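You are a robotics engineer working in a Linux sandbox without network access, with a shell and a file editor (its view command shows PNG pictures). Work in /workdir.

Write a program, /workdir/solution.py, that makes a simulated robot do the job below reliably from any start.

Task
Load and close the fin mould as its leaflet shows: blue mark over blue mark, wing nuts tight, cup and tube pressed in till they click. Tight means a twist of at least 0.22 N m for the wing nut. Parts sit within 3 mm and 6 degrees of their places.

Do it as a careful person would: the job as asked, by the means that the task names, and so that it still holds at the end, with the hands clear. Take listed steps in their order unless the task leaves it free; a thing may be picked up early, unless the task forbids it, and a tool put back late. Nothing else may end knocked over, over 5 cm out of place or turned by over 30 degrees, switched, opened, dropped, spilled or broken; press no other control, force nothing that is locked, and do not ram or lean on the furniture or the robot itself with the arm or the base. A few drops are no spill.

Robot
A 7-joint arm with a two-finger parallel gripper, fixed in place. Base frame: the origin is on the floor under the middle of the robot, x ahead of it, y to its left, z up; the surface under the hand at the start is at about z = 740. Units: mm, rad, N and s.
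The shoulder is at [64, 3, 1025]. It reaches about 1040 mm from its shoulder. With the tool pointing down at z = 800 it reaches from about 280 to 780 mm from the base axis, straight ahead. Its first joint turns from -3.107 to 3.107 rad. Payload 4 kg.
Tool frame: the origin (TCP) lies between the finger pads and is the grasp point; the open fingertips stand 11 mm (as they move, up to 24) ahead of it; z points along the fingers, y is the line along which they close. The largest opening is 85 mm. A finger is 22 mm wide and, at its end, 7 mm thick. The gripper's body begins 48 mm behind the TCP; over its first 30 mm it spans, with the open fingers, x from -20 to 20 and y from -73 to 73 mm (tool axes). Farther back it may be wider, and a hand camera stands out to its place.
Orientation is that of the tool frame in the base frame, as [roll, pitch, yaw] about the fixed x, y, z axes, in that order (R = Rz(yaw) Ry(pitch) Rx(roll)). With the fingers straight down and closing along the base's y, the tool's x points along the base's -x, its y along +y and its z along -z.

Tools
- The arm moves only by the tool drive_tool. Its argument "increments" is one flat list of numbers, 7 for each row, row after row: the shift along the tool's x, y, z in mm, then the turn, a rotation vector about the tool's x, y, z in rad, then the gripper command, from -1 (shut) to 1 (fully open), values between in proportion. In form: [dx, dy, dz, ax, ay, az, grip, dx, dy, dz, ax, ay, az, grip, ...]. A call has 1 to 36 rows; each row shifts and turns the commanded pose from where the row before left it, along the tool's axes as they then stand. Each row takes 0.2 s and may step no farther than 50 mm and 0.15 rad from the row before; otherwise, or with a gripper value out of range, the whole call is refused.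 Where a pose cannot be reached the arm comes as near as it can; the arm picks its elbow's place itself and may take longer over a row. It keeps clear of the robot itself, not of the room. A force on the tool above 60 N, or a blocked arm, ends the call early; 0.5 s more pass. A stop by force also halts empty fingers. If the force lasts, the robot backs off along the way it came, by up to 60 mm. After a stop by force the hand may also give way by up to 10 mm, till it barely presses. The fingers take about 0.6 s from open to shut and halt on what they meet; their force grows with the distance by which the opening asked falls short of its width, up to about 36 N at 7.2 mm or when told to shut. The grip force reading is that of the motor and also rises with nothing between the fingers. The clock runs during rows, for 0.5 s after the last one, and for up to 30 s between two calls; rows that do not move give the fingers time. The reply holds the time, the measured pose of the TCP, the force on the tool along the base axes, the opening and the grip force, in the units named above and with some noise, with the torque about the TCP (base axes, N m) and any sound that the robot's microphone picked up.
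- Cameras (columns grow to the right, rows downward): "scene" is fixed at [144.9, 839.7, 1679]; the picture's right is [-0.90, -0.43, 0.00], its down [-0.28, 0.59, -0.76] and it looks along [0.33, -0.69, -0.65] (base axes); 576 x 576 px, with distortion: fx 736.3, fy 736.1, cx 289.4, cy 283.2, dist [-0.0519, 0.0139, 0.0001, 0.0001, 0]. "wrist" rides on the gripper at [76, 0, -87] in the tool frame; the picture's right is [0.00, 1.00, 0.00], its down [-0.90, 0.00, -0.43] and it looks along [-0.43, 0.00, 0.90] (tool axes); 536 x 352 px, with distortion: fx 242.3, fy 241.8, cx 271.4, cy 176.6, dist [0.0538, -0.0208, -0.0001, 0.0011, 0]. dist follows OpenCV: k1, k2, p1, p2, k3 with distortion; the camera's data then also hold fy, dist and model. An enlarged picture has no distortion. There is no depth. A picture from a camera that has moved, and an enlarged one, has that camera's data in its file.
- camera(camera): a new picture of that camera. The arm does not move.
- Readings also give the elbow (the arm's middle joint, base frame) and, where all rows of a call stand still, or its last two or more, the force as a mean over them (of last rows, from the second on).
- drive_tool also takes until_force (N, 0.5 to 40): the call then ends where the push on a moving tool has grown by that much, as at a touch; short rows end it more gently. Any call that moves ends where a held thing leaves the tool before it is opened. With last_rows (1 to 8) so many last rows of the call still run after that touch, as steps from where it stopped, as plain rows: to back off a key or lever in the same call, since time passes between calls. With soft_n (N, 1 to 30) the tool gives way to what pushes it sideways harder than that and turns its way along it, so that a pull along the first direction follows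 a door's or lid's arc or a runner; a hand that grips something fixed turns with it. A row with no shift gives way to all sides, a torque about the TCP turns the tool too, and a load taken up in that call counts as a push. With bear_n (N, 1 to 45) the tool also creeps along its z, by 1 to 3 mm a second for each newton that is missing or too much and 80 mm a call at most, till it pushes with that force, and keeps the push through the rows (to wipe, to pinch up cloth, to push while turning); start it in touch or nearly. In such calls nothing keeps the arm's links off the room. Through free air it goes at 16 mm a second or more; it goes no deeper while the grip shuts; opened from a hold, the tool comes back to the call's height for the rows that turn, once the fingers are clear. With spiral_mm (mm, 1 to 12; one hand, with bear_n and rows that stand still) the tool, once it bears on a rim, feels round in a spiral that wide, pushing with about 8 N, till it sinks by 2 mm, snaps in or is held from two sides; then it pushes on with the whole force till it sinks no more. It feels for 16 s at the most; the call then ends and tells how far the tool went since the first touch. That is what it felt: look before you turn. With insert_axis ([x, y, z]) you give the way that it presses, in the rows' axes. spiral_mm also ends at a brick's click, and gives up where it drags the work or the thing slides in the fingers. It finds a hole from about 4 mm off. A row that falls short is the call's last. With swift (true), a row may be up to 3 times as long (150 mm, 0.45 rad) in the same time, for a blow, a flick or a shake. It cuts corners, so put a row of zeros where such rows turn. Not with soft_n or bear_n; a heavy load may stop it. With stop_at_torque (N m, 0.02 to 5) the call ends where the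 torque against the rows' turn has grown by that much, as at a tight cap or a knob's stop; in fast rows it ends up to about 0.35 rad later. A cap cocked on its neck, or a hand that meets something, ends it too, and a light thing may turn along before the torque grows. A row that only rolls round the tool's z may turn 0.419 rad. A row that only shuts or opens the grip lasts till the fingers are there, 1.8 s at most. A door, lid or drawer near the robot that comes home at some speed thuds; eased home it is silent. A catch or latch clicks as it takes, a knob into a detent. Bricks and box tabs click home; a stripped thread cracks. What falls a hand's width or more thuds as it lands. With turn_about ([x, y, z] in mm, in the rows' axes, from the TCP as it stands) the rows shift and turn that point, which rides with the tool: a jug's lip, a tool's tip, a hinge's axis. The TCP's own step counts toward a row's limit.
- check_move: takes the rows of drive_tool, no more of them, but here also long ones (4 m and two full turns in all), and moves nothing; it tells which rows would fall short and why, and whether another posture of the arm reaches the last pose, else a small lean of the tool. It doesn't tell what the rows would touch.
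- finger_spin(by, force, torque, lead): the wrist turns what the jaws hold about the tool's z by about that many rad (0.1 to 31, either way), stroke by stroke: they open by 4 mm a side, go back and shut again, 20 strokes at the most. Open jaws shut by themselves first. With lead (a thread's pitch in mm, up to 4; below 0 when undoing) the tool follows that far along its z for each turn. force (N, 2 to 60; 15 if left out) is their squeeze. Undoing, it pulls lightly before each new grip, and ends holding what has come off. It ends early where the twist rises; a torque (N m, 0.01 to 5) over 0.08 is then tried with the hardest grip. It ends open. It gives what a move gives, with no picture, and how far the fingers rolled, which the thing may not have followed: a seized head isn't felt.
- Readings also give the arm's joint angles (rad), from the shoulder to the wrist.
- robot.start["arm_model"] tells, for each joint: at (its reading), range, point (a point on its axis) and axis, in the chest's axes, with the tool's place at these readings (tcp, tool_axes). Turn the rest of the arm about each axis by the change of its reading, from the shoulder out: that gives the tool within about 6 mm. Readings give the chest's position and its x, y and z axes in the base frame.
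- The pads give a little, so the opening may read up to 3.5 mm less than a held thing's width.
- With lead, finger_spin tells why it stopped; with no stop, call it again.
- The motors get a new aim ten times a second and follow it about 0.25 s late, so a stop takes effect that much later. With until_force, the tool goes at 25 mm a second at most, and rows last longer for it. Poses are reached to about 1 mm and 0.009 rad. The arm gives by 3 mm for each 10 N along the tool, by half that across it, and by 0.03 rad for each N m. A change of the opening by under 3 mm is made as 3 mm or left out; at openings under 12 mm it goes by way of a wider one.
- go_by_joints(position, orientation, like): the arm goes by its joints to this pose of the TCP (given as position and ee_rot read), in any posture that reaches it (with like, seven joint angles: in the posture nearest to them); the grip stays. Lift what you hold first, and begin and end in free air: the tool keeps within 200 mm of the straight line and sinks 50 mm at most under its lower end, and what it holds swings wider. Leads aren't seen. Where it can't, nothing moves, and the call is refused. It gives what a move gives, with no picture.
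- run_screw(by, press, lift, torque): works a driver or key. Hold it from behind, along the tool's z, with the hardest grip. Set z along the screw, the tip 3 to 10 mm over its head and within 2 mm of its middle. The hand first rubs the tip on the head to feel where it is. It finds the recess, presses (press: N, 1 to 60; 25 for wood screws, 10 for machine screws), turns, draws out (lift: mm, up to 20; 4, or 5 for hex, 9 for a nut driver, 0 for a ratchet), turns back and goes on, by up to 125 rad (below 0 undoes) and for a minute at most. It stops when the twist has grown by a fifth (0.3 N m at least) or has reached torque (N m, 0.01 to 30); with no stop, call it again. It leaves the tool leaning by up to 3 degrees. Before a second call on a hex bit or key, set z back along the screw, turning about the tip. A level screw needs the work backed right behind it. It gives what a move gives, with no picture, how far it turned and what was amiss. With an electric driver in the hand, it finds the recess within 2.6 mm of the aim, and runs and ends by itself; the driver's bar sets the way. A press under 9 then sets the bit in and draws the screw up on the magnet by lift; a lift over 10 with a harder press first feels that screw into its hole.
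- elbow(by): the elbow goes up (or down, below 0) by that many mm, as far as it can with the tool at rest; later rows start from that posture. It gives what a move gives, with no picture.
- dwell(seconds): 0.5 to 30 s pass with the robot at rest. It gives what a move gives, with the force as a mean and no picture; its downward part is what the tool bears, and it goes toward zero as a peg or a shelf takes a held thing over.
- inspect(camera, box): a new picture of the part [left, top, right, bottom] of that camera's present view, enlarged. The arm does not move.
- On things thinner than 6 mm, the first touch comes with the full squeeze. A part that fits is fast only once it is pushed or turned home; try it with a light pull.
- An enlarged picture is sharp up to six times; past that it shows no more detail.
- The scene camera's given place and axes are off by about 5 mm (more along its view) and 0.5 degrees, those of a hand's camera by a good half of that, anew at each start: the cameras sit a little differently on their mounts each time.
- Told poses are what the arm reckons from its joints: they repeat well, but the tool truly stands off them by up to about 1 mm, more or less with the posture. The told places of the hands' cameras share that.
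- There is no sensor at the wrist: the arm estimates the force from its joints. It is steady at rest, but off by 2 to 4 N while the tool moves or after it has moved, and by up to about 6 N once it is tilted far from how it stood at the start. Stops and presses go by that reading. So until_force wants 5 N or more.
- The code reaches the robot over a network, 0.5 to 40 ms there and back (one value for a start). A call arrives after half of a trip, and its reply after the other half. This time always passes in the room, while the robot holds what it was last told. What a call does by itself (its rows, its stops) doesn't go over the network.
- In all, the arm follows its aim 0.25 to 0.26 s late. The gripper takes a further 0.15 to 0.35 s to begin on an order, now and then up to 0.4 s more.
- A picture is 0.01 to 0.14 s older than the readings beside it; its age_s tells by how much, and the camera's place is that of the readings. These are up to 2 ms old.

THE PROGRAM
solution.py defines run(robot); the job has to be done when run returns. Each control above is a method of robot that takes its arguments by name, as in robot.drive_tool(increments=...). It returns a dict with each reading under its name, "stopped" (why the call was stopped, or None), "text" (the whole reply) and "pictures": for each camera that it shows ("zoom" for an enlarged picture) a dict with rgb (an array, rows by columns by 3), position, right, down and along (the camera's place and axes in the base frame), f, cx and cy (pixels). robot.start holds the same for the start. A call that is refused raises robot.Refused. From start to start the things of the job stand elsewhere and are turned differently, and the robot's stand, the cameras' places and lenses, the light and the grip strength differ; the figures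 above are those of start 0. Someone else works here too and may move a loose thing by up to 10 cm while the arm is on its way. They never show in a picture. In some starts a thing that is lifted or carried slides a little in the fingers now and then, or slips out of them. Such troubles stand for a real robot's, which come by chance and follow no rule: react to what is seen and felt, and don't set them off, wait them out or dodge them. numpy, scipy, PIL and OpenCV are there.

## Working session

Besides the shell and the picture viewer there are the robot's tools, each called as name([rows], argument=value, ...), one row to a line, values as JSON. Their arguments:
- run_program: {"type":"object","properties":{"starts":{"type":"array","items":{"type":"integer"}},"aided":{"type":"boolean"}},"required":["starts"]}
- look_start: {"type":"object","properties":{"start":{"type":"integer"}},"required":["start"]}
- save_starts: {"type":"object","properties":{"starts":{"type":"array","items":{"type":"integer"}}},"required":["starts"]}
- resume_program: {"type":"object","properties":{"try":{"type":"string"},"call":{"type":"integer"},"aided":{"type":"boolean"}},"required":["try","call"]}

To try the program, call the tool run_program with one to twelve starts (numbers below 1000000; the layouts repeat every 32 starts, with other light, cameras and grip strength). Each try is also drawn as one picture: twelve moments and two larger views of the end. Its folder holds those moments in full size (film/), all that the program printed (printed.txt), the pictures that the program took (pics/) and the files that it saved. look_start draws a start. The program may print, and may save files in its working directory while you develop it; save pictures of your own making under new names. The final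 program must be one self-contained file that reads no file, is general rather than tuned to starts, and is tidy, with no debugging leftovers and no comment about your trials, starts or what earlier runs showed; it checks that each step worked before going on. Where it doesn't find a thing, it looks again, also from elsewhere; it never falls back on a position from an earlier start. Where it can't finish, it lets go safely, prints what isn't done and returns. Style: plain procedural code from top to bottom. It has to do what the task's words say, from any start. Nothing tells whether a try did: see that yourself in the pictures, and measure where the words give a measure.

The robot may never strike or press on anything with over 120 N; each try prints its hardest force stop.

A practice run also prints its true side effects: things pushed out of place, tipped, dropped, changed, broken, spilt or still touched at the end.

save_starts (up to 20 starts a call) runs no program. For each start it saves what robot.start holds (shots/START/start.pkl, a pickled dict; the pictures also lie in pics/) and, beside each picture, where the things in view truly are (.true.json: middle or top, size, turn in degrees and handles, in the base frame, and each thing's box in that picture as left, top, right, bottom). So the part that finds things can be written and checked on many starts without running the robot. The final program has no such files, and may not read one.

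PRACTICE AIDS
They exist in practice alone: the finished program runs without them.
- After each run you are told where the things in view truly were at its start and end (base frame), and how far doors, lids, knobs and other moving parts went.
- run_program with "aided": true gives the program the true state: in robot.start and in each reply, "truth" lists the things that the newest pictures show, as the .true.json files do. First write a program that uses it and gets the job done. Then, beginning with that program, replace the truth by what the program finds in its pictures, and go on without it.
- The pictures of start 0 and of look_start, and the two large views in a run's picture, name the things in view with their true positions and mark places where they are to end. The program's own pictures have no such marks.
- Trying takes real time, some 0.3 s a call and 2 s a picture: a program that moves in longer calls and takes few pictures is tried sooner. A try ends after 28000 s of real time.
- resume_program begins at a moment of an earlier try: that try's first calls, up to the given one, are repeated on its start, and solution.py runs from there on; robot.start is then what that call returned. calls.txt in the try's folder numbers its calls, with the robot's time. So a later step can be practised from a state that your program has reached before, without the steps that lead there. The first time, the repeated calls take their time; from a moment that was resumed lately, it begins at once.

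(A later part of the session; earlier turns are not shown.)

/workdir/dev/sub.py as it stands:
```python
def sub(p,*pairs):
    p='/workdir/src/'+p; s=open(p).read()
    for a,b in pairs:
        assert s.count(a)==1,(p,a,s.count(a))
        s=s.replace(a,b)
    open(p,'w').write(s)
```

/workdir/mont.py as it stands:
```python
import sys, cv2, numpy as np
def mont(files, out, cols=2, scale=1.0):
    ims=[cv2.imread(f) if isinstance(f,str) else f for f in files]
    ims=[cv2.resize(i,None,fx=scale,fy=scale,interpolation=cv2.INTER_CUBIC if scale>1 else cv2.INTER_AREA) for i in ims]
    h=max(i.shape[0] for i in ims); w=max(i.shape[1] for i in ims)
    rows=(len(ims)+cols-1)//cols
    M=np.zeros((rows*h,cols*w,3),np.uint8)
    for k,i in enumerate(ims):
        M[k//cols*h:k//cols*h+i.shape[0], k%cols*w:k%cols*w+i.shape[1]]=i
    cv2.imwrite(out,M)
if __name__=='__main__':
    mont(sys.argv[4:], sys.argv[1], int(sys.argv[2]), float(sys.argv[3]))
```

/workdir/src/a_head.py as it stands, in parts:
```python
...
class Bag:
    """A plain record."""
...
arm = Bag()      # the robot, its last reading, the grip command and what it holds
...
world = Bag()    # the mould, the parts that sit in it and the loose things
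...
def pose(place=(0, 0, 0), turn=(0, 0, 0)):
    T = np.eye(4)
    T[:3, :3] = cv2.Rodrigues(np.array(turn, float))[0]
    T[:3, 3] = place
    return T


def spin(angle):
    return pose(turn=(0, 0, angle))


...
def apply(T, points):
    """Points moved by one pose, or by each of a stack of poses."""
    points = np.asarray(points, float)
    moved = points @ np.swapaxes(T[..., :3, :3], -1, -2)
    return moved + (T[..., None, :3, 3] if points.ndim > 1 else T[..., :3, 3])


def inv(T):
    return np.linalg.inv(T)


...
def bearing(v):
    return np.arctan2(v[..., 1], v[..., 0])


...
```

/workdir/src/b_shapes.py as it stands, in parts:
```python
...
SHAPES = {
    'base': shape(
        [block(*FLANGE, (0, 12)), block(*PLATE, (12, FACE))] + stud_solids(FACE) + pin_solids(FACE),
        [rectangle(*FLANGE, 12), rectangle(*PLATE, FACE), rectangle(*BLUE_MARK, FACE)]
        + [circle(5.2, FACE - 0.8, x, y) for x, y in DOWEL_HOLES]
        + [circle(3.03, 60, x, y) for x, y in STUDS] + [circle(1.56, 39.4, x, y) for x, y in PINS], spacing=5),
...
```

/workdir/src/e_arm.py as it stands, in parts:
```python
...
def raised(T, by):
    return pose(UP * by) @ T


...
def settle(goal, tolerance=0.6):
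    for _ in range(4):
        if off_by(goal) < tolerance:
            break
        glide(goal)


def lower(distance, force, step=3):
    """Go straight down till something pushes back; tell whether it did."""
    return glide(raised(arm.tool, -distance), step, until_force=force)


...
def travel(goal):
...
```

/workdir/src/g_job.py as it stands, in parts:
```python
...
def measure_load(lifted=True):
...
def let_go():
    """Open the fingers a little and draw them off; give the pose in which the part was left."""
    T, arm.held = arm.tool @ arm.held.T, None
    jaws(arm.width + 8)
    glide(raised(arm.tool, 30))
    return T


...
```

```bash
cd /workdir && cat src/f_look.py src/g_job.py
```

```text
# ---------------------------------------------------------------- looking

def photo(box, with_load=True):
    picture = arm.robot.inspect(camera='wrist', box=[float(edge) for edge in box])['pictures']['zoom']
    held = [(SHAPES[arm.held.kind], arm.tool @ arm.held.T)] if arm.held and with_load else []
    return make_view(picture, arm.tool, arm.width, held)


def look(point, radius, with_load=True):
    """An enlarged picture of what lies within the radius of the point."""
    seen = apply(inv(arm.tool @ lens.nominal @ lens.mount), point)
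    depth = max(seen[2], 40)
    half = lens.size / 2 * np.clip(2 * radius * lens.f / depth / lens.size[1], 1 / 6, 1)
    middle = np.clip(lens.centre + lens.f * seen[:2] / depth, half, lens.size - half)
    return photo([*(middle - half), *(middle + half)], with_load)


def look_twice(point, radius, distance):
    """Pictures of the point from two sides."""
    set_opening(85)
    views = []
    for side in (-55, 55):
        travel(vantage(point, (side, -20, distance)))
        views.append(look(point, radius))
    return views


def scan():
    """Overlapping pictures of the whole bench; each scan looks from other places than the one before."""
    world.scans += 1
    heading, x = ((np.pi / 2, 550), (-np.pi / 2, 535), (np.pi / 2, 510))[(world.scans - 1) % 3]
    jaws(85)
    rows = np.linspace(-460, 460, 9)
    views = []
    for y in rows[::-1] if arm.tool[1, 3] > 0 else rows:
        travel(pose((x - 30 * (abs(y) > 400), y, BENCH + 250)) @ spin(heading) @ DOWN)
        for left in (0, 0.245, 0.49):
            views.append(photo(np.array([left, 0.05, left + 0.51, 0.56]) * np.tile(lens.size, 2)))
    return views


def fit_mould(views, screens=()):
    """Fit the mould's pose anew, since it slides easily; tell whether the pictures bear it out."""
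    form, screens = SHAPES[mould_kind()], [*screens, *seated()]
    guesses = [world.mould @ spin(angle) for angle in (0, -0.02, 0.02, -0.04, 0.04)]
    T = slide_search(form, guesses, views, 7.5, 1.5, screens)[0]
    T = refine(form, T, views, (2, 2, 0, 0, 0, 0.02), screens=screens)
    good = quality(form, T, views, screens) > 0.42
    if good:
        world.mould = T
    return good


def find_mould(views):
    if world.mould is not None and fit_mould(views):
        return
    world.mould = None
    score, T = max(search(mould_kind(), views, floor=BENCH, slack=5), key=lambda fit: fit[0], default=(0, None))
    if score < LOOKS[mould_kind()].least:
        raise Trouble('the mould is not to be seen')
    world.mould = raised(T, BENCH - T[2, 3])


def calibrate(views):
    """Fit the camera's mount to pictures of the mould from several sides and heights."""
    middle = world.mould[:3, 3]
    heading = bearing(middle - arm.shoulder)
    views = list(views)
    for angle, end in ((2.2, -1), (0.8, 1), (-0.8, -1), (-2.2, 1)):
        point = apply(world.mould, (70 * end, 0, FACE))
        travel(raised(pose(point), 70) @ spin(heading + angle) @ DOWN)
        views += [look(point, 50), look(middle, 110)]
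    for windows in ((8, 6, 4, 3, 2), (1.5, 1, 0.7)):
        world.mould = refine(SHAPES['base'], world.mould, views, (5, 5, 0, 0, 0, 0.05), windows, calibrate=True)
    if quality(SHAPES['base'], world.mould, views) < 0.55:
        raise Trouble('the camera does not agree with the mould')


def usual_floor(kind):
    return BENCH + 10 * (kind == 'tube')


def collect(kind, views):
    """Note the things of this kind that are still missing.

    After the first survey they may have fallen anywhere, and what was not there at first is the more likely.
    """
    form = SHAPES[kind]
    missing = LOOKS[kind].count - sum(thing.kind == kind for thing in world.loose + world.done)
    if not missing:
        return
    usual = search(kind, views, kind == 'cup', usual_floor(kind))
    fallen = search(kind, views, False, slack=1) + search(kind, views, True, slack=1) if world.first_views else []
    ranked = []
    for bonus, (score, T) in [(0.1, fit) for fit in usual] + [(0, fit) for fit in fallen]:
        news = 0.5 * filling(kind, T, views)
        if world.first_views:
            news -= 0.5 * filling(kind, T, world.first_views) + 0.7 * max(0, quality(form, T, world.first_views))
        doubts = sum(norm(apply(T, form.middle) - spot) < 12 for spot in world.mirages)
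        if score + (0 if bonus else news) > LOOKS[kind].least:
            ranked.append((score + bonus + news - 0.2 * doubts, T))
    for _, T in sorted(ranked, key=lambda fit: -fit[0]):
        middle = apply(T, form.middle)
        if missing and all(norm(apply(thing.T, SHAPES[thing.kind].middle) - middle) > 10 for thing in world.loose):
            world.loose.append(Bag(kind=kind, T=T))
            missing -= 1


def find_block(views):
    """The drilled block is found by the tube that stands in it."""
    for thing in list(world.loose):
        if thing.kind == 'tube' and upright(thing.T) and abs(thing.T[2, 3] - usual_floor('tube')) < 2:
            guesses = [raised(thing.T, -10) @ turn @ pose((-18, 0, 0)) for turn in turns(90)]
            score, T = best_fit('block', guesses, views, 3, 3)
            if score > 0.35:
                world.loose.append(Bag(kind='block', T=T))


def survey():
    """Look over the whole bench and note afresh where everything is."""
    views = scan()
    world.leaflet = find_leaflet(views)
    known, world.loose = world.loose, []
    find_mould(views)
    if not world.first_views:
        collect('top', views)
        calibrate(views)
        world.loose = []
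    for thing in known:
        screens = around(thing.T, SHAPES[thing.kind])
        score, thing.T = best_fit(thing.kind, [thing.T], views, 3, 1.5, screens)
        if score > (LOOKS[thing.kind].least - 0.05 if thing.kind in LOOKS else 0.3):
            world.loose.append(thing)
    for kind in ('top', 'core', 'cup', 'tube', 'nut', 'bush', 'dowel'):
        collect(kind, views)
        if kind == 'tube' and all(thing.kind != 'block' for thing in world.loose):
            find_block(views)
    world.first_views = world.first_views or views


# ---------------------------------------------------------------- taking and putting down

def recheck(thing, views, reach, slack=0.0):
    """Fit a loose thing to fresh pictures; it may have been moved."""
    form = SHAPES[thing.kind]
    middle, screens = apply(thing.T, form.middle), around(thing.T, form, thing)
    angles = np.linspace(-0.5, 0.5, 7) if reach > 2 and (thing.kind == 'nut' or not upright(thing.T)) else [0]
    guesses = [raised(about(middle, spin(angle)) @ thing.T, z) for angle in angles for z in {0, -slack, slack}]
    _, T = best_fit(thing.kind, guesses, views, reach, 0.75, screens, slack)
    if min(quality(form, T, [view], screens) for view in views) < LOOKS[thing.kind].least - 0.08:
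        world.mirages.append(middle)
        world.loose.remove(thing)
        raise Trouble(f'the {thing.kind} is not where it was')
    thing.T = T


def examine(thing):
    """Measure a thing from two sides unless it stands as such things do; give the pictures."""
    form = SHAPES[thing.kind]
    if upright(thing.T) and abs(thing.T[2, 3] - usual_floor(thing.kind)) < 0.5:
        return []
    views = look_twice(apply(thing.T, form.middle), form.radius + 14, 175 + form.radius / 2)
    recheck(thing, views, 6, 3)
    return views


def fit_load(form, T, view, lifted):
    """The pose of the part in the fingers, and its quality.

    One picture leaves the distance open, so the smallest slide that explains it is taken:
    a lifted part slides down more readily than across, and it swings about the pads.
    """
    closing = arm.tool[:3, 1]
    across = unit(np.cross(closing, UP))
    axes = np.array([across, closing, np.cross(closing, across)])
    slides = block(np.arange(-5, 5.1, 1), np.arange(-1.5, 1.6, 0.5), np.arange(-6, 9.1, 0.75) if lifted else [0])
    prices = abs(slides) @ (0.04, 0.03, 0.015)
    pads = apply(arm.tool, (0, 0, tip(arm.width) - 6))
    fits = []
    for angle in np.arange(-12, 13) * 1.5 / max(form.radius, 35) if lifted else [0]:
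        swung = about(pads, pose(turn=closing * angle)) @ T
        scores = agreement(form, swung, [view], slides @ axes, 0.5) - prices - 0.8 * abs(angle) - 0.05 * (angle != 0)
        fits.append((scores.max(), pose(slides[scores.argmax()] @ axes) @ swung))
    leeway = (0.3 + form.radius / 100, 0.5, 0.1, 0.004, 0.008 * lifted, 0.02)
    T = refine(form, max(fits, key=lambda fit: fit[0])[1], [view], leeway, (1.5, 1, 0.7, 0.5), axes=axes)
    return quality(form, T, [view]), T


def measure_load(lifted=True):
    form = SHAPES[arm.held.kind]
    T = arm.tool @ arm.held.T
    view = look(apply(T, form.middle), min(form.radius + 10, 100), with_load=False)
    score, T = fit_load(form, T, view, lifted)
    if score < 0.3:
        raise Trouble(f'the {arm.held.kind} is not seen in the fingers')
    arm.held.T = inv(arm.tool) @ T


def take(thing, way, views):
    form = SHAPES[thing.kind]
    thing.T = way.start
    fingertips = apply(thing.T @ way.grip, (0, 0, tip(way.width)))
    hover = apply(thing.T, form.corners)[:, 2].max() + 18 - fingertips[2]
    set_opening(way.opening)
    travel(raised(thing.T @ way.grip, hover))
    recheck(thing, [*views, look(apply(thing.T, form.middle), min(form.radius + 14, 110))], 1.5 if views else 6)
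    grip = thing.T @ way.grip
    settle(raised(grip, hover), 1.0)
    for force in (7, 12):
        if not lower(arm.tool[2, 3] - grip[2, 3], force, 5):
            break
    if arm.tool[2, 3] > grip[2, 3] + 2.5:
        for side in (-1, 1):
            fingertip = apply(arm.tool, (0, side * (arm.width / 2 + 9), tip(arm.width)))
            world.obstacles.append((shape([block((-3, 3), (-3, 3), (-20, 0))]), pose(fingertip)))
        raise Trouble(f'something is in the way of the fingers at the {thing.kind}')
    settle(grip)
    jaws(0)
    if abs(arm.width - way.width) > 3:
        jaws(way.opening)
        raise Trouble(f'the fingers did not close on the {thing.kind}')
    world.loose.remove(thing)
    in_hand = inv(arm.tool) @ thing.T
    aside = apply(in_hand @ way.grip, (0, 0, tip(way.width)))[1]
    arm.held = Bag(kind=thing.kind, width=arm.width, home=thing.T, T=pose((0, -aside, 0)) @ in_hand)
    measure_load(lifted=False)
    glide(raised(arm.tool, hover - 12))


def let_go():
    """Open the fingers a little and draw them off; give the pose in which the part was left."""
    T, arm.held = arm.tool @ arm.held.T, None
    jaws(arm.width + 8)
    glide(raised(arm.tool, 30))
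    return T


def put_down(goal):
    kind = arm.held.kind
    travel(raised(goal @ inv(arm.held.T), 14))
    measure_load()
    settle(raised(goal @ inv(arm.held.T), 10), 1.0)
    lower(12, 6)
    world.loose.append(Bag(kind=kind, T=let_go()))


def fetch(step):
    """Take a part for this step, first moving it to a handier place if need be; give its goal."""
    for moves in range(4):
        things = [thing for thing in world.loose if thing.kind == step.kind]
        if not things:
            raise Trouble(f'no {step.kind} is to be seen')
        things.sort(key=lambda thing: norm(thing.T[:2, 3] - (world.mould @ step.seat)[:2, 3]))
        thing = things[step.setbacks // 2 % len(things)]
        views = examine(thing)
        goals = world.mould @ step.seat @ np.array(turns(1 if step.kind in ('core', 'top') else 24))
        change_place = step.setbacks % 3 == 2 and not moves
        way = plan_move(thing, goals, step.kind == 'nut', 4 if change_place else -moves)
        take(thing, way, views)
        if way.direct:
            return inv(world.mould) @ way.goal
        put_down(way.goal)
    raise Trouble(f'the {step.kind} does not come to lie handily')


# ---------------------------------------------------------------- the steps of the job

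LEAD = 1.25 / (2 * np.pi)    # of the studs' thread, for each rad
PUSH_FITS = ('cup', 'tube')


def step_at(kind, place, z, depth):
    """depth is the way from the part's first touch down to its seat."""
    return Bag(kind=kind, seat=pose((*place, z)), depth=depth, begun=False, setbacks=0)


def leaflet_steps():
    return ([step_at('dowel', hole, FACE - 16, 16) for hole in DOWEL_HOLES]
            + [step_at('bush', pin, FLOOR, 14) for pin in PINS]
            + [step_at('core', np.mean(PINS, 0), FLOOR, 17), step_at('top', (0, 0), FACE, 26)]
            + [step_at('nut', stud, LID, 8) for stud in STUDS]
            + [step_at('cup', CUP_HOLE, LID - 8, 8), step_at('tube', VENT, LID - 8, 8)])


def over_seat(step, height):
    """The tool pose that has the held part so high over its seat, with the least turn of the hand."""
    goal = world.mould @ step.seat
    if step.kind not in ('core', 'top'):
        part = arm.tool @ arm.held.T
        goal[:3, :3] = (pose(turn=swing(part[:3, 2], UP)) @ part)[:3, :3]
    return raised(goal, height) @ inv(arm.held.T)


def way_left(step):
    return (arm.tool @ arm.held.T)[2, 3] - BENCH - step.seat[2, 3]


def check_mould(point, radius):
    if not fit_mould([look(point, radius)]):
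        raise Trouble('the mould is not where it was')


def aim(step, ahead, aside):
    """Bring the held part just over its seat, going by pictures of both, with this offset."""
    for _ in range(3):
        measure_load()
        if step.kind != 'top':
            check_mould(apply(world.mould, step.seat[:3, 3] * (1, 1, 0) + UP * FACE), 75)
        goal = over_seat(step, step.depth + 10)
        if step.kind == 'nut' and goal[2, 2] > -0.997:
            raise Trouble('the nut has turned in the fingers')
        if off_by(goal) < 2.5:
            break
        travel(goal)
    closing = arm.tool[:3, 1]
    settle(pose(ahead * np.cross(closing, UP) + aside * closing) @ over_seat(step, step.depth + 3), 0.45)


def sink(step):
    """Lower the held part into its seat; tell whether it has entered."""
    for force in (6, 12, 22):
        firmly = step.kind in PUSH_FITS or way_left(step) < step.depth - 5
        if way_left(step) > 2.2 and (force < 15 or firmly and way_left(step) > 4.5):
            lower(way_left(step) + 0.7 + 0.15 * (force - 6), force)
    return way_left(step) < 4.5


def start_thread(step):
    """Set the held nut on its stud and turn it; tell by a light pull whether the thread has caught."""
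    lower(8, 6, 2)
    stud = (world.mould @ step.seat)[:3, 3]
    angles = np.linspace(0, arm.reply['joint angles'][6] + 2.4, 40)
    poses = [about(stud, spin(-angle)) @ raised(arm.tool, -1.8 - LEAD * angle) for angle in angles]
    drive(rows_through([arm.tool, *poses], 3), stop_at_torque=0.6)
    drive(rows_through([arm.tool, raised(arm.tool, 1.8)], 3))
    before = arm.tool
    caught = glide(raised(before, 6), 2, until_force=7) and arm.tool[2, 3] < before[2, 3] + 3
    if not caught:
        travel(about(stud, spin(angles[-1])) @ raised(before, 10))
    return caught


def insert(step, goal):
    hover = raised(world.mould @ goal, step.depth + 10) @ inv(arm.held.T)
    if step.kind == 'top':
        aside = [pose(world.mould[:3, 1] * side + UP * 25) @ hover for side in (-125, 125)]
        travel(min(aside, key=lambda T: strain(T) + norm(T[:3, 3] - arm.tool[:3, 3]) / 500))
        check_mould(world.mould[:3, 3], 200)
        hover = over_seat(step, step.depth + 10)
    travel(hover)
    for offset in ((0, 0), (0, 0), (1.5, 0), (-1.5, 0), (0, 1.2), (0, -1.2), (3, 0), (-3, 0)):
        aim(step, *offset)
        step.begun, arm.clicked = True, False
        if start_thread(step) if step.kind == 'nut' else sink(step):
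            let_go()
            return
        glide(over_seat(step, step.depth + 10), 5)
    raise Trouble(f'the {step.kind} does not go in')


def find_in_seat(step):
    """The pose of the part that stands in or over this seat, or None."""
    form = SHAPES[step.kind]
    middle = apply(world.mould @ step.seat, form.middle)
    views = look_twice(middle, max(form.radius + 20, 65), 185 + form.radius / 2)
    if not fit_mould(views, [(form, world.mould @ step.seat)]):
        raise Trouble('the mould is not where it was')
    seat = world.mould @ step.seat
    screens = around(seat, form)
    ways = turns(18, full=np.pi) if step.kind == 'nut' else turns(1)
    guesses = [raised(seat @ way, z) for way in ways for z in np.arange(0, step.depth + 1, 2)]
    windows = (3, 2, 1.2, 0.7, 0.5) if form.radius > 50 else (2, 1.2, 0.7, 0.5)
    fits = [refine(form, T, views, (1, 1, 2, 0.03, 0.03, 0.1), windows, screens)
            for T in slide_search(form, guesses, views, 1, 1, screens)[:3]]
    score, T = max(((quality(form, T, views, screens), T) for T in fits), key=lambda fit: fit[0])
    return T if score > 0.35 else None


def proud(step, T):
    """By how much the part's highest side stands over its seat."""
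    form = SHAPES[step.kind]
    return (apply(T, form.corners) - apply(world.mould @ step.seat, form.corners))[:, 2].max()


def press(step, T, force):
    """Push the part down: the cup in a grip from above, the others with the fingertips."""
    form = SHAPES[step.kind]
    opening, width, depth = (46, 31.6, 14) if step.kind == 'cup' else (0, 0, 0)
    head = apply(T, form.middle * (0.6, 0, 2))
    poses = np.array([pose(head) @ turn @ DOWN @ pose((0, 0, depth - tip(width))) for turn in turns(24)])
    goal = poses[np.minimum(pose_costs(poses, [opening], danger_maps(scenery())), 100 + strain(poses)).argmin()]
    jaws(opening)
    travel(raised(goal, 25))
    settle(raised(goal, depth + 6))
    if depth:
        lower(depth + 6, 8)
        jaws(0)
    lower(arm.tool[2, 3] - goal[2, 3] + T[2, 3] - BENCH - step.seat[2, 3] + 4 + 0.3 * force, force, 2)
    if depth:
        glide(goal, 2, until_force=force)
        jaws(opening)
    glide(raised(goal, 25))


def twist_felt():
    """Turn on in small steps while the nut resists; give the twist that it bears in the end."""
    for count in range(14):
        drive([[0, 0, 0, 0, 0, 0.04], STILL, STILL])
        twist = arm.reply['ft_torque'][2]
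        if twist > 0.6 or count > 5 and twist < 0.2:
            break
    return twist


def tighten(step, T):
    """Turn the nut down by half turns; tell whether it ended tight."""
    lowest = BENCH + step.seat[2, 3]
    foot = max(T[2, 3], lowest)
    centre = (world.mould @ step.seat)[:3, 3]

    def grip_at(heading):
        return pose((*centre[:2], max(foot, lowest) + 5.5 + tip(15))) @ spin(heading) @ DOWN

    heading = min(bearing(T[:3, 0]) + np.array([0, np.pi]), key=lambda h: abs(posture(grip_at(h))[2] - 0.4))
    set_opening(56)
    travel(raised(grip_at(heading), 25))
    glide(grip_at(heading), 6)
    tight = False
    for _ in range(20):
        settle(grip_at(heading), 1.0)
        jaws(0)
        if not 12 < arm.width < 19:
            break
        while not tight and arm.reply['joint angles'][6] > -1.7:
            angle = min(arm.reply['joint angles'][6] + 1.9, 3.1)
            count = int(angle / (0.26 if foot > lowest + 1.2 else 0.13)) + 1
            before = arm.tool
            stopped = drive([[0, 0, LEAD * angle / count * (foot > lowest), 0, 0, angle / count]] * count,
                            stop_at_torque=0.4)
            foot -= LEAD * abs(turn_of(inv(before) @ arm.tool)[2])
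            if not stopped:
                break
            tight = twist_felt() > 0.42
        heading = bearing(arm.tool[:3, 0]) + np.pi
        if tight:
            break
        jaws(56)
        drive([[0, 0, 0, 0, 0, -np.pi / 8]] * 8)
    jaws(56)
    glide(raised(arm.tool, 30))
    note(arm.robot.elbow(by=300))
    return tight


def do_step(step):
    T = find_in_seat(step) if step.begun else None
    if T is None:
        insert(step, fetch(step))
        T = find_in_seat(step)
    fast = arm.clicked if step.kind in PUSH_FITS else step.kind != 'nut'
    for attempt in range(4):
        if T is None:
            raise Trouble(f'the {step.kind} is not in its seat')
        if fast and proud(step, T) < 2:
            step.seat = step.seat @ spin(bearing((inv(world.mould) @ T)[:3, 0]) * (step.kind == 'nut'))
            world.done.append(step)
            return
        if step.kind == 'nut':
            fast = tighten(step, T)
        else:
            press(step, T, 38 if step.kind in PUSH_FITS else 14)
            fast = fast or arm.clicked or attempt > 0
        T = find_in_seat(step)
    if T is not None and step.kind != 'nut':
        step.begun = False
        world.loose.append(Bag(kind=step.kind, T=T))
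    raise Trouble(f'the {step.kind} does not go home')


# ---------------------------------------------------------------- the whole job

def begin(robot):
    arm.robot, arm.held, arm.clicked = robot, None, False
    note(robot.start)
    set_opening(arm.width)
    joints = np.array(robot.start['arm_model']['point'])
    arm.shoulder = np.array(robot.start['chest position']) + (*joints[0, :2], joints[1, 2])
    arm.upper, arm.fore = norm(joints[3] - joints[1]), norm(joints[5] - joints[3])
    arm.hand = norm(robot.start['arm_model']['tcp'] - joints[5])
    picture = robot.camera(camera='wrist')['pictures']['wrist']
    camera = np.eye(4)
    camera[:3] = np.stack([picture[key] for key in ('right', 'down', 'along', 'position')], 1)
    lens.nominal, lens.mount, lens.scale = inv(arm.tool) @ camera, np.eye(4), 1.0
    view = make_view(picture, arm.tool, arm.width)
    lens.f, lens.centre, lens.size = view.f, view.centre, view.size
    world.mould, world.scans, world.first_views = None, 0, []
    world.done, world.loose, world.leaflet, world.obstacles, world.mirages = [], [], [], [], []


def clear_hand():
    """Put back what is held and rise from the bench."""
    try:
        if arm.held:
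            put_down(arm.held.home)
    except Trouble as trouble:
        print('While putting back:', trouble)
        if arm.held:
            lower(arm.tool[2, 3] - BENCH, 6)
            let_go()
    glide(raised(arm.tool, max(0, BENCH + 130 - arm.tool[2, 3])), 15)


def run(robot):
    begin(robot)
    steps = leaflet_steps()
    lost = True
    while len(world.done) < len(steps) and steps[len(world.done)].setbacks < 10:
        step = steps[len(world.done)]
        try:
            if lost:
                clear_hand()
                unwind()
                survey()
                lost = False
            do_step(step)
            print(f'The {step.kind} is in place.')
        except (Trouble, robot.Refused) as trouble:
            print(f'At the {step.kind}:', trouble)
            lost = True
            step.setbacks += 1
    clear_hand()
    left = [step.kind for step in steps[len(world.done):]]
    print('Not done: ' + ', '.join(left) if left else 'The mould is loaded and closed.')
```

```bash
cd /workdir && cat dev/trace.py dev/collect.py dev/drops.py dev/sub.py tr.sh; ls; ls dev; ls tries 2>/dev/null | tail -30
```

```text
# ================================================================ DEV TRACE (not part of the final program)
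import pickle, time, traceback, builtins
np.set_printoptions(suppress=True, linewidth=220, precision=2)
_depth = [0]; _views = []; _shots = [0]
_tracefile = open('trace.txt', 'w')
def _say(*a): builtins.print(f"{arm.reply['clock']:6.1f}" + '  ' * _depth[0], *a, file=_tracefile, flush=True)
def print(*a):
    _say('>>', *a)
    if 'is in place' not in a[0]: builtins.print(f"{arm.reply['clock']:.0f}", *a)
def _short(v):
    if isinstance(v, np.ndarray) and v.shape == (4, 4):
        return f"[{v[0,3]:.1f},{v[1,3]:.1f},{v[2,3]:.1f} h{np.degrees(bearing(v[:3,0])):.0f} t{np.degrees(np.arccos(min(1,abs(v[2,2])))):.1f}]"
    if isinstance(v, Bag):
        if hasattr(v, 'cost'): return f"way(c{v.cost:.2f} w{v.width} o{v.opening} pick{_short(v.start@v.grip)} place{_short(v.goal@v.grip)})"
        return getattr(v, 'kind', 'bag') + (_short(v.T) if hasattr(v, 'T') else '')
    if isinstance(v, (float, np.floating)): return f'{v:.2f}'
    if isinstance(v, (list, tuple, np.ndarray)): return '..'
    return str(v)
def _wrap(name, after=None):
    f = globals()[name]
    def g(*a, **k):
        head = name + '(' + ','.join(_short(x) for x in a) + ')'
        _depth[0] += 1
        try: r = f(*a, **k)
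        finally: _depth[0] -= 1
        _say(head, '->', _short(r), after(r, *a) if after else '')
        return r
    globals()[name] = g
def _state(*a):
    r = arm.reply
    return f"{_short(arm.tool)} F{r['contact_force']} Tz{r['ft_torque'][2]} w{arm.width} q{np.round(r['joint angles'],1)[[2,5,6]]}" + (' CLICK' if arm.clicked else '')
_quality = quality; _lastq = [None]; _qs = []
def quality(form, T, views, screens=()):
    q = _quality(form, T, views, screens); _lastq[0] = (form, T, views, screens, q); _qs.append(q); return q
def _overlay(tag, form=None, T=None):
    f, t, views, screens, q = _lastq[0]
    form, T = form or f, t if T is None else T
    v = views[-1]; im = np.ascontiguousarray(v.rgb[:, :, ::-1]).astype(np.uint8)
    P, N = edges(form, T, v, screens)
    for u in project(v, P) if len(P) else []: cv2.circle(im, (int(u[0] * 16), int(u[1] * 16)), 12, (0, 255, 0), -1, cv2.LINE_AA, 4)
    q = _quality(form, T, [v], screens); _shots[0] += 1
    cv2.putText(im, f"{_shots[0]} {tag} t{arm.reply['clock']:.0f} q{q:.2f}", (4, 16), 0, .55, (255, 255, 0), 1, cv2.LINE_AA)
    cv2.imwrite(f'o{_shots[0]:03d}_{tag}.jpg', im)
    return f'q{q:.2f} n{len(P)} #{_shots[0]}'
def _failing(name):
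    f = globals()[name]
    def g(*a, **k):
        try: return f(*a, **k)
        except Trouble:
            _say(name, 'FAILED', _overlay(name + '_failed')); raise
    globals()[name] = g
_failing('recheck'); _failing('measure_load')
_wrap('recheck', lambda r, t, *a: _overlay('recheck'))
_wrap('measure_load', lambda r, *a: f"{arm.held.T[:3,3]} z{arm.held.T[:3,2]} x{arm.held.T[:3,0]} w{arm.width} " + _overlay('load', None, arm.tool @ arm.held.T))
_wrap('fit_mould', lambda r, *a: _short(world.mould) + ' ' + _overlay('mould'))
_wrap('find_in_seat', lambda r, s: (f'dz {r[2,3]-BENCH-s.seat[2,3]:.1f} proud {proud(s,r):.1f} ' if r is not None else '') + _overlay('seat', None, r))
_wrap('aim'); _wrap('unwind'); _wrap('calibrate', lambda *a: f'{lens.mount[:3,3]} {np.degrees(turn_of(lens.mount))} {lens.scale:.4f}')
_wrap('survey', lambda *a: ' '.join(_short(t) for t in world.loose) + ' leaflet ' + ' '.join(_short(T) for f, T in world.leaflet))
_wrap('plan_move', lambda r, *a: '' if r.direct else 'VIA'); _wrap('put_down')
_wrap('lower', lambda *a: _state())
_wrap('sink', lambda r, s, *a: f'left {way_left(s):.1f}')
for _n in ('start_thread', 'twist_felt', 'tighten', 'press', 'take'): _wrap(_n, _state)
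_note = note; _detail = open('detail.txt', 'w'); _named = set('take put_down travel glide settle lower jaws aim sink start_thread press tighten twist_felt let_go examine find_in_seat scan calibrate unwind clear_hand'.split())
def note(reply):
    _note(reply)
    _detail.write(f"{reply['clock']:6.1f} {'/'.join(f.name for f in traceback.extract_stack()[:-1] if f.name in _named)} {_state()} g{reply['gripper_force']} {(reply['stopped'] or '')[:60]}\n"); _detail.flush()
    odd = [l for l in reply['text'].splitlines() if l.split(':')[0] not in ('clock', 'position', 'ee_rot', 'contact_force', 'ft_torque', 'grip_width', 'gripper_force', 'joint angles', 'elbow', 'chest position', 'chest axes', 'mean force', "joints allow a turn about the tool's z of") and 'as much as was asked' not in l and reply['clock'] > 0]
    if odd: _say('!!', ' | '.join(odd)[:200], _state())
_scan = scan; _scans = []
def scan():
    views = _scan()
    _scans.append([dict(rgb=v.rgb.astype(np.uint8), told=v.told, f=v.f, centre=v.centre, tool=v.screens[0][1]) for v in views])
    pickle.dump((_scans, lens.mount, lens.scale), open('scans.pkl', 'wb'))
    return views
_run = run
def run(robot):
    try: _run(robot)
    except Exception: builtins.print(traceback.format_exc())
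    pickle.dump((_scans, lens.mount, lens.scale), open('scans.pkl', 'wb'))


# ================================================================ DEV COLLECT (records pictures; logs truth when aided, never uses it)
NAMES = dict(dowel='steel dowel', bush='brass bush', core='green fin core', top='mould top', nut='wing nut', cup='red pouring cup', tube='white vent tube')
_log = []; _last_truth = [None]; _surveys = []
def _things(): return dict(mould=world.mould, done=[(s.kind, s.seat) for s in world.done], loose=[(t.kind, t.T) for t in world.loose], mirages=list(world.mirages))
def _record(pic, tag, truth):
    _log.append(dict(png=cv2.imencode('.png', pic['rgb'])[1], pic={k: v for k, v in pic.items() if k != 'rgb'}, tool=arm.tool, width=arm.width, clock=arm.reply['clock'], tag=tag,
                     held=(arm.held.kind, arm.held.T) if arm.held else None, truth=truth, nominal=lens.nominal, lens=(lens.mount, lens.scale), joints=arm.reply['joint angles'], **_things()))
def photo(box, with_load=True):
    reply = arm.robot.inspect(camera='wrist', box=[float(edge) for edge in box])
    picture = reply['pictures']['zoom']; _last_truth[0] = reply.get('truth')
    names = [f.name for f in traceback.extract_stack()[:-1] if f.name[0] not in '_<' and f.name not in ('g', 'look', 'run', 'do_step')]
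    if 'scan' not in names: _record(picture, '/'.join(names[-3:]), reply.get('truth'))
    held = [(SHAPES[arm.held.kind], arm.tool @ arm.held.T)] if arm.held and with_load else []
    return make_view(picture, arm.tool, arm.width, held)
_survey2 = survey
def survey():
    _surveys.append(_things()); _survey2()
_note2 = note
def note(reply):
    _note2(reply)
    if getattr(arm, 'held', None) and reply.get('truth'):
        c = [t for t in reply['truth'] if t['name'] == NAMES[arm.held.kind]]
        if c:
            t = min(c, key=lambda t: norm(np.array(t['centre']) - arm.tool[:3, 3])); T = arm.tool @ arm.held.T
            _detail.write(f"{reply['clock']:6.1f}    TRUTH {arm.held.kind} in tool {apply(inv(arm.tool), t['centre'])} belief {apply(arm.held.T, SHAPES[arm.held.kind].middle)} tilt {t['tilt']} vs {np.degrees(np.arccos(np.clip(T[2,2],-1,1))):.0f} yaw {t['yaw']}\n")
_run2 = run
def run(robot):
    _run2(robot)
    pickle.dump(_log, open('log.pkl', 'wb')); pickle.dump(_surveys, open('surveys.pkl', 'wb'))


# ================================================================ DEV DROPS (fault injection: lets the part fall on its first carry)
import random
DROP_KINDS = dict(dowel=1, bush=1, core=1, top=1, nut=1, cup=1, tube=1)
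_dropped = set(); _rng = [None]
_drive = drive
def drive(rows, **guards):
    k = len(world.done)
    if arm.held and not guards and len(rows) > 8 and k not in _dropped and traceback.extract_stack()[-2].name == 'travel':
        _dropped.add(k)
        _rng[0] = _rng[0] or random.Random(int(arm.robot.start['pictures']['wrist']['rgb'].sum()))
        if _rng[0].random() < DROP_KINDS[arm.held.kind]:
            n = _rng[0].randint(1, min(12, len(rows) - 3)); kind = arm.held.kind
            wide = float(np.clip((arm.width + 6) / 42.5 - 1, -1, 1))
            inc = [float(v) for i, row in enumerate(rows[:n + 3]) for v in (*row, arm.grip if i < n else wide)]
            arm.held = None; arm.grip = wide
            note(arm.robot.drive_tool(increments=inc))
            r = arm.robot.dwell(seconds=2); note(r)
            r = arm.robot.camera(camera='scene')
            _say('DROP', kind, n, len(rows), _short(arm.tool), [(t['centre'], t['tilt']) for t in r.get('truth', []) if t['name'] == NAMES[kind]])
            raise Trouble(f'the {kind} was dropped')
    return _drive(rows, **guards)
def sub(p,*pairs):
    p='/workdir/src/'+p; s=open(p).read()
    for a,b in pairs:
        assert s.count(a)==1,(p,a,s.count(a))
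        s=s.replace(a,b)
    open(p,'w').write(s)
#!/bin/bash
# tr.sh run t0 t1 [file] [width]
awk -v a=$2 -v b=$3 '$1>=a && $1<=b' /workdir/runs/$1/${4:-trace}.txt | cut -c1-${5:-200}
__pycache__
build.sh
dev
mont.py
pics
runs
shots
solution.py
src
start0
tr.sh
v
b1.py
b2.py
base.py
cal.pkl
collect.py
data.py
drops.py
e1.py
e2.py
e3.py
e4.py
e5.py
e6.py
e7.py
ld.py
mount0.npy
off.py
sub.py
t1.py
t10.py
t11.py
t12.py
t2.py
t20.py
t21.py
t22.py
t23.py
t24.py
t25.py
t26.py
t3.py
t30.py
t31.py
t32.py
t33.py
t34.py
t35.py
t36.py
t4.py
t5.py
t6.py
t7.py
t8.py
t9.py
trace.py
v1.py
v2.py
v3.py
vis0.py
```

```bash
cd /workdir && python3 - <<'EOF'
exec(open('/workdir/dev/sub.py').read())
sub('g_job.py',
("""    kind = arm.held.kind
    travel(raised(goal @ inv(arm.held.T), 14))
    measure_load()
    settle(raised(goal @ inv(arm.held.T), 10), 1.0)
    lower(12, 6)
    world.loose.append(Bag(kind=kind, T=let_go()))
""",
"""    \"\"\"Set the held part down; one that is left nearly upright comes to stand by itself.\"\"\"
    kind = arm.held.kind
    travel(raised(goal @ inv(arm.held.T), 14))
    measure_load()
    settle(raised(goal @ inv(arm.held.T), 10), 1.0)
    lower(12, 6)
    T = let_go()
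    if T[2, 2] > 0.65:
        T = pose((*T[:2, 3], apply(goal, SHAPES[kind].corners)[:, 2].min())) @ spin(bearing(T[:3, 0]))
    world.loose.append(Bag(kind=kind, T=T))
"""))
EOF
cat dev/t31.py; cat dev/t33.py; cat dev/t34.py; cat dev/t36.py; ls runs | tail -30
```

```text
exec(open('/workdir/dev/off.py').read())
# replay later surveys: t31.py run index[,index]
start=pickle.load(open(sorted(glob.glob('/workdir/shots/*/start.pkl'))[0],'rb'))
joints=np.array(start['arm_model']['point'])
arm.shoulder=np.array(start['chest position'])+(*joints[0,:2],joints[1,2]); arm.upper,arm.fore=norm(joints[3]-joints[1]),norm(joints[5]-joints[3]); arm.hand=norm(start['arm_model']['tcp']-joints[5])
arm.reply={'joint angles':[0]*7}; arm.width=85; arm.held=None
def restore(run,i):
    global S,scan
    S=scans(run); st=pickle.load(open(f'/workdir/runs/{run}/surveys.pkl','rb'))[i]
    world.mould=st['mould']; world.done=[Bag(kind=k,seat=s) for k,s in st['done']]; world.loose=[Bag(kind=k,T=T) for k,T in st['loose']]
    world.mirages=list(st['mirages']); world.obstacles=[]; world.leaflet=[]; world.first_views=S[0] if i else []; world.scans=i
    scan=lambda: S[i]
    return {t.kind+str(t.T[:2,3].round(-1)) for t in world.loose}
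calibrate=lambda v: None
def replay(run,i):
    restore(run,i); known=list(world.loose); t=time.time(); survey()
    print(run,i,'new:',' '.join(t.kind+sh(t.T)+str(apply(t.T,SHAPES[t.kind].middle).round()) for t in world.loose if t not in known),'lost:',[t.kind for t in known if t not in world.loose],f'{time.time()-t:.0f}s')
if __name__=='__main__' and len(sys.argv)>2:
    for i in sys.argv[2].split(','): replay(sys.argv[1],int(i))
exec(open('/workdir/dev/data.py').read())
ims=[]
for run in sys.argv[1].split(','):
    for r in records(run):
        if not (r.tag.endswith('look_twice') and 'examine' in r.tag or r.tag.endswith('take')): continue
        v=view_of(r)
        for t in r.truth or []:
            if t['name']==NAMES[sys.argv[2]] and t['tilt']>20 and norm(project(v,np.array(t['centre']))-v.size/2)<100:
                c=project(v,np.array(t['centre'])).astype(int); print(run,r.i,r.clock,r.tag,t['centre'],t['yaw'],t['tilt'])
                ims.append(label(np.ascontiguousarray(v.rgb[:,:,::-1])[max(0,c[1]-130):c[1]+130,max(0,c[0]-130):c[0]+130].copy(),f'{run[4:]} {r.i}'))
grid(ims[:12],6,'m')
import sys; A=sys.argv; sys.argv=A[:1]
exec(open('/workdir/dev/t31.py').read())
CASES=[('019_start4',2,(618,151)),('019_start4',3,(432,385)),('019_start4',4,(432,385)),('019_start5',1,(671,14)),('019_start5',2,(671,14)),('019_start8',1,(611,268)),('019_start8',2,(611,268)),('019_start8',3,(611,268)),('019_start10',2,(329,-257)),('019_start10',3,(329,-257)),('019_start10',4,(329,-257)),('019_start6',1,(482,135)),('019_start7',2,(505,148))]
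for run,i,p in CASES[int(A[1])::2]:
    restore(run,i); views=S[i]; world.leaflet=find_leaflet(views); form=SHAPES['dowel']
    world.loose=[t for t in world.loose if t.kind!='dowel' or upright(t.T) and norm(t.T[:2,3]-p)>30]
    f=search('dowel',views,False,slack=1)+search('dowel',views,True,slack=1)
    f=[(q,quality(form,T,S[0]),filling('dowel',T,views),filling('dowel',T,S[0]),norm(apply(T,form.middle)[:2]-p),upright(T)) for q,T in f]
    true=[x for x in f if x[4]<5]; false=[x for x in f if x[4]>25]
    key=lambda x:x[0]-.7*max(0,x[1])+.5*(x[2]-x[3]); sho=lambda l:(np.round(max(l,key=key),2),round(key(max(l,key=key)),2)) if l else None
    print(' ',run,i,'true',*sho(true) or [None],'false',*sho(false) or [None],len(f))
import sys; A=sys.argv; sys.argv=A[:1]
exec(open('/workdir/dev/t31.py').read())
# planner test for fallen parts: t36.py kind n
kind=A[1]; rng=np.random.default_rng(int(A[3]) if len(A)>3 else 0); form=SHAPES[kind]; steps=leaflet_steps()
def tl(T): return f'{np.degrees(np.arccos(-T[2,2]))*np.sign(T[2,0]+1e-9):.0f}'
for n in range(int(A[2])):
    run=['019_start4','019_start5','019_start6','019_start7','019_start8','019_start10'][n%6]
    st=pickle.load(open(f'/workdir/runs/{run}/surveys.pkl','rb'))[1]
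    k=rng.choice([i for i,s in enumerate(steps) if s.kind==kind]); step=steps[k]
    world.mould=st['mould']; world.done=steps[:k]; world.leaflet=[]; world.obstacles=[]
    gone={s.kind for s in steps[:k+1]}; world.loose=[Bag(kind=a,T=T) for a,T in st['loose'] if a not in gone]
    H=widened(height_map(scenery()),int(form.radius)+3)
    while True:
        p=np.array([rng.uniform(380,740),rng.uniform(-300,300),BENCH])
        if height_at(H,p)<=BENCH: break
    way=LOOKS[kind].lying[rng.integers(len(LOOKS[kind].lying))]; T=rested(form,spin(rng.uniform(0,6.28))@way@pose(turn=rng.normal(0,.008,3))@spin(rng.uniform(0,6)*(kind in ROUND)),BENCH+rng.normal(0,.3)); T=pose((p-apply(T,form.middle))*(1,1,0))@T
    thing=Bag(kind=kind,T=T); world.loose.append(thing); line=f'{run[4:]:8}{sh(T)}'; t=time.time()
    goals=world.mould@step.seat@np.array(turns(24))
    for moves in range(4):
        try: w=plan_move(thing,goals,kind=='nut',-moves)
        except Trouble as e: line+=' NOWAY'; break
        pad=apply(inv(w.grip),(0,0,0))
        line+=f' | c{w.cost:.1f} w{w.width} tilt {tl(w.start@w.grip)}>{tl(w.goal@w.grip)}'+(' done' if w.direct else ' via'+('-up' if upright(w.goal) else ''))
        if w.direct: break
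        thing.T=w.goal if w.goal[2,2]<.65 else rested(form,about(w.goal[:3,3],pose(turn=swing(w.goal[:3,2],UP)))@w.goal,BENCH)
    print(line,f'{time.time()-t:.0f}s',flush=True)
014_start1
014_start14
014_start18
014_start2
014_start4
014_start6
014_start9
015_start0
015_start1
015_start18
015_start2
015_start6
015_start9
016_start0
016_start1
016_start2
016_start4
017_start0
018_start1
018_start18
018_start2
018_start4
018_start6
018_start9
019_start10
019_start4
019_start5
019_start6
019_start7
019_start8
```

```bash
cd /workdir && cat dev/data.py dev/off.py dev/t35.py; grep -h -E "recheck" runs/019_*/trace.txt | grep -v "t0.0\]" | cut -c1-150 | head -50
```

```text
exec(open('/workdir/dev/off.py').read())
NAMES = dict(dowel='steel dowel', bush='brass bush', core='green fin core', top='mould top', nut='wing nut', cup='red pouring cup', tube='white vent tube')
def records(run):
    L=pickle.load(open(f'/workdir/runs/{run}/log.pkl','rb'))
    return [Bag(run=run,i=i,**d) for i,d in enumerate(L)]
def view_of(r, with_load=False):
    lens.mount,lens.scale=r.lens
    pic=dict(r.pic); pic['rgb']=cv2.imdecode(r.png,cv2.IMREAD_COLOR)
    held=[(SHAPES[r.held[0]], r.tool@r.held[1])] if r.held and with_load else []
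    lens.nominal=getattr(r,'nominal',None) if hasattr(r,'nominal') else inv(r.tool)@cam_of(pic)
    return make_view(pic,r.tool,r.width,held)
def true_centre(r,kind,near):
    c=[t for t in r.truth if t['name']==NAMES.get(kind,kind)]
    if not c: return None
    return min(c,key=lambda t:norm(np.array(t['centre'])-near))
RUNS=[f'015_start{s}' for s in (0,1,2,6,9,18)]
def save(im,name): cv2.imwrite(f'/workdir/v/{name}.png',im); return f'/workdir/v/{name}.png'
def label(im,text): cv2.putText(im,text,(4,16),0,.55,(255,255,0),1,cv2.LINE_AA); return im
def grid(ims,cols,name,k=1):
    h=max(i.shape[0] for i in ims); w=max(i.shape[1] for i in ims)
    ims=[cv2.copyMakeBorder(i,0,h-i.shape[0],0,w-i.shape[1],0) for i in ims]
    ims+= [np.zeros_like(ims[0])]*(-len(ims)%cols)
    g=np.vstack([np.hstack(ims[i:i+cols]) for i in range(0,len(ims),cols)])
    return save(cv2.resize(g,None,fx=k,fy=k,interpolation=cv2.INTER_AREA),name)
import glob, pickle, sys, time
sys.path.insert(0,'/workdir')
from mont import mont
for f in sorted(glob.glob('/workdir/src/*.py')): exec(compile(open(f).read(),f,'exec'))
np.set_printoptions(suppress=True, linewidth=200, precision=3)
lens.mount=np.eye(4); lens.scale=1.0
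def cam_of(pic):
    C=np.eye(4); C[:3]=np.stack([pic[k] for k in ('right','down','along','position')],1); return C
def tool_of(r):
    T=np.eye(4); T[:3,:3]=Rotation.from_euler('xyz',r['ee_rot']).as_matrix(); T[:3,3]=r['position']; return T
def load(run):
    L=pickle.load(open(f'/workdir/runs/{run}/log.pkl','rb')); D={}
    for tag,r,last in L:
        c=list(r['pictures'].values())[0]
        D[tag]=make_view(c,tool_of(last),last['grip_width']); D[tag].last=last
    return D
def truth(s): return pickle.load(open(f'/workdir/runs/012_start{s}/truth.pkl','rb'))
def draw(view,parts,screens=(),k=2,im=None,col=(0,255,0)):
    if im is None: im=cv2.resize(np.ascontiguousarray(view.rgb[:,:,::-1]).astype(np.uint8),None,fx=k,fy=k,interpolation=cv2.INTER_CUBIC)
    for form,T in parts:
        P,N=edges(form,T,view,[*screens,*(p for p in parts if p[1] is not T)])
        if len(P)==0: continue
        for u in (project(view,P)+.5)*k-.5: cv2.circle(im,(int(round(u[0]*16)),int(round(u[1]*16))),16,col,-1,cv2.LINE_AA,4)
    return im
I4=np.eye(4)
STARTS=(1,3,4,6,9,14)
def scans(run):
    S,m,s=pickle.load(open(f'/workdir/runs/{run}/scans.pkl','rb')); lens.mount,lens.scale=m,s; out=[]
    for scan_ in S:
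        vs=[]
        for d in scan_:
            T=d['told']; pic=dict(rgb=d['rgb'],right=T[:3,0],down=T[:3,1],along=T[:3,2],position=T[:3,3],f=d['f'],cx=d['centre'][0],cy=d['centre'][1])
            lens.nominal=inv(d['tool'])@T; vs.append(make_view(pic,d['tool'],85))
        out.append(vs)
    return out
def sh(v): return f"[{v[0,3]:.0f},{v[1,3]:.0f},{v[2,3]:.0f} h{np.degrees(bearing(v[:3,0])):.0f} z{np.degrees(bearing(v[:3,2])):.0f} t{np.degrees(np.arccos(np.clip(v[2,2],-1,1))):.0f}]"
exec(open('/workdir/dev/data.py').read())
def tones_for(w,mode):
    @lru_cache(30)
    def f(view):
        rgb=cv2.GaussianBlur(view.rgb.astype(np.float32),(0,0),1.0)
        im=cv2.transform(rgb,OPPONENT); light=(cv2.blur(im[...,0],(61,61))+20)[...,None]
        out=im/light
        if mode: out[...,1:]=im[...,1:]/(im[...,:1]+25)
        out[...,1:]*=w
        return out
    return f
V=[tones_for(*x) for x in [(1,0),(1.5,1),(2.2,1)]]
res={}
world.leaflet=[];world.obstacles=[]
for run in ['015_start0','015_start2','015_start9','018_start1','018_start18','018_start9','019_start4','019_start5','019_start6','019_start7']:
    for r in records(run):
        v=None; row=[]
        world.mould=r.mould; world.done=[Bag(kind=k,seat=s) for k,s in r.done]; world.loose=[Bag(kind=k,T=T) for k,T in r.loose]
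        for tones in V:
            edge_field.cache_clear()
            if r.tag.endswith('/take'):
                v=v or view_of(r); th=min(world.loose,key=lambda t:norm(apply(t.T,SHAPES[t.kind].middle)[:2]-r.tool[:2,3])+99*(t.kind=='block')); form=SHAPES[th.kind]
                q,T=best_fit(th.kind,[th.T],[v],4.5,.75,around(th.T,form,th)); key=th.kind+('' if upright(T) else ' lying')+' hover'
                q0=best_fit(th.kind,[pose((25,25,0))@th.T],[v],6,.75,[])[0]
            elif r.tag.endswith('measure_load'):
                v=v or view_of(r); arm.tool,arm.width=r.tool,r.width; form=SHAPES[r.held[0]]
                q,T=fit_load(form,r.tool@r.held[1],v,False); key=r.held[0]+' held'; q0=0
            elif r.tag.endswith('check_mould'):
                v=v or view_of(r,True); world.mould=r.mould; fit_mould([v]); T=world.mould; q=quality(SHAPES[mould_kind()],T,[v],seated()); key=mould_kind(); q0=0
            else: break
            row.append((q,q0,*T[:3,3]))
        if row and row[0][0]>.25: res.setdefault(key,[]).append(row)
for k in sorted(res):
    a=np.array(res[k]); print(f'{k:18} n{len(a):3}',' | '.join(f'q {np.median(a[:,j,0]):.2f} min {a[:,j,0].min():.2f} false {a[:,j,1].max():.2f} d {np.mean(norm(a[:,j,2:]-a[:,0,2:])):.2f}' for j in range(3)))
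 206.7 recheck(dowel[607.7,136.6,745.8 h73 t87.9],..,6,3) -> None q0.49 n70 #13
 223.8   recheck(dowel[627.6,166.4,745.4 h-30 t89.4],..,1.50) -> None q0.39 n57 #14
 245.5 recheck(dowel[415.1,376.9,745.7 h119 t89.4],..,6,3) -> None q0.46 n70 #17
 284.0   recheck FAILED q0.44 n71 #19
 494.7 recheck(dowel[413.2,375.6,740.6 h-156 t86.3],..,6,3) -> None q0.41 n69 #26
 509.1     recheck FAILED q0.30 n70 #27
 112.9 recheck(dowel[678.5,29.9,770.6 h-116 t87.8],..,6,3) -> None q0.55 n37 #4
 194.9   recheck(dowel[655.0,280.3,740.3 h60 t0.2],..,6) -> None q0.46 n65 #9
 215.5 recheck(dowel[678.9,30.3,770.3 h-77 t89.5],..,6,3) -> None q0.56 n36 #15
 258.7 recheck(dowel[678.7,30.6,770.9 h31 t89.0],..,6,3) -> None q0.60 n35 #17
 303.2 recheck(dowel[678.4,30.4,770.5 h-38 t89.9],..,6,3) -> None q0.61 n33 #19
 345.6 recheck(dowel[679.3,30.5,771.6 h32 t87.3],..,6,3) -> None q0.60 n33 #21
 384.9 recheck(dowel[679.0,30.2,770.0 h-77 t88.4],..,6,3) -> None q0.53 n21 #23
 424.7 recheck(dowel[678.9,30.7,769.9 h-27 t90.0],..,6,3) -> None q0.58 n30 #25
 465.6 recheck(dowel[679.5,30.1,769.5 h-49 t89.5],..,6,3) -> None q0.59 n33 #27
 505.1 recheck(dowel[678.9,30.5,770.7 h7 t88.9],..,6,3) -> None q0.59 n34 #29
 544.6 recheck(dowel[678.8,30.3,770.4 h-21 t89.8],..,6,3) -> None q0.56 n34 #31
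 587.3 recheck(dowel[678.5,30.7,770.9 h-3 t89.1],..,6,3) -> None q0.45 n37 #33
 420.5     recheck FAILED q0.06 n121 #43
 178.0 recheck(dowel[627.1,-261.1,750.4 h178 t87.2],..,6,3) -> None q0.40 n15 #11
 219.4   recheck FAILED q0.00 n0 #13
 292.6   recheck FAILED q0.00 n0 #16
 329.6   recheck FAILED q0.46 n46 #18
 432.3   recheck FAILED q0.41 n47 #22
```

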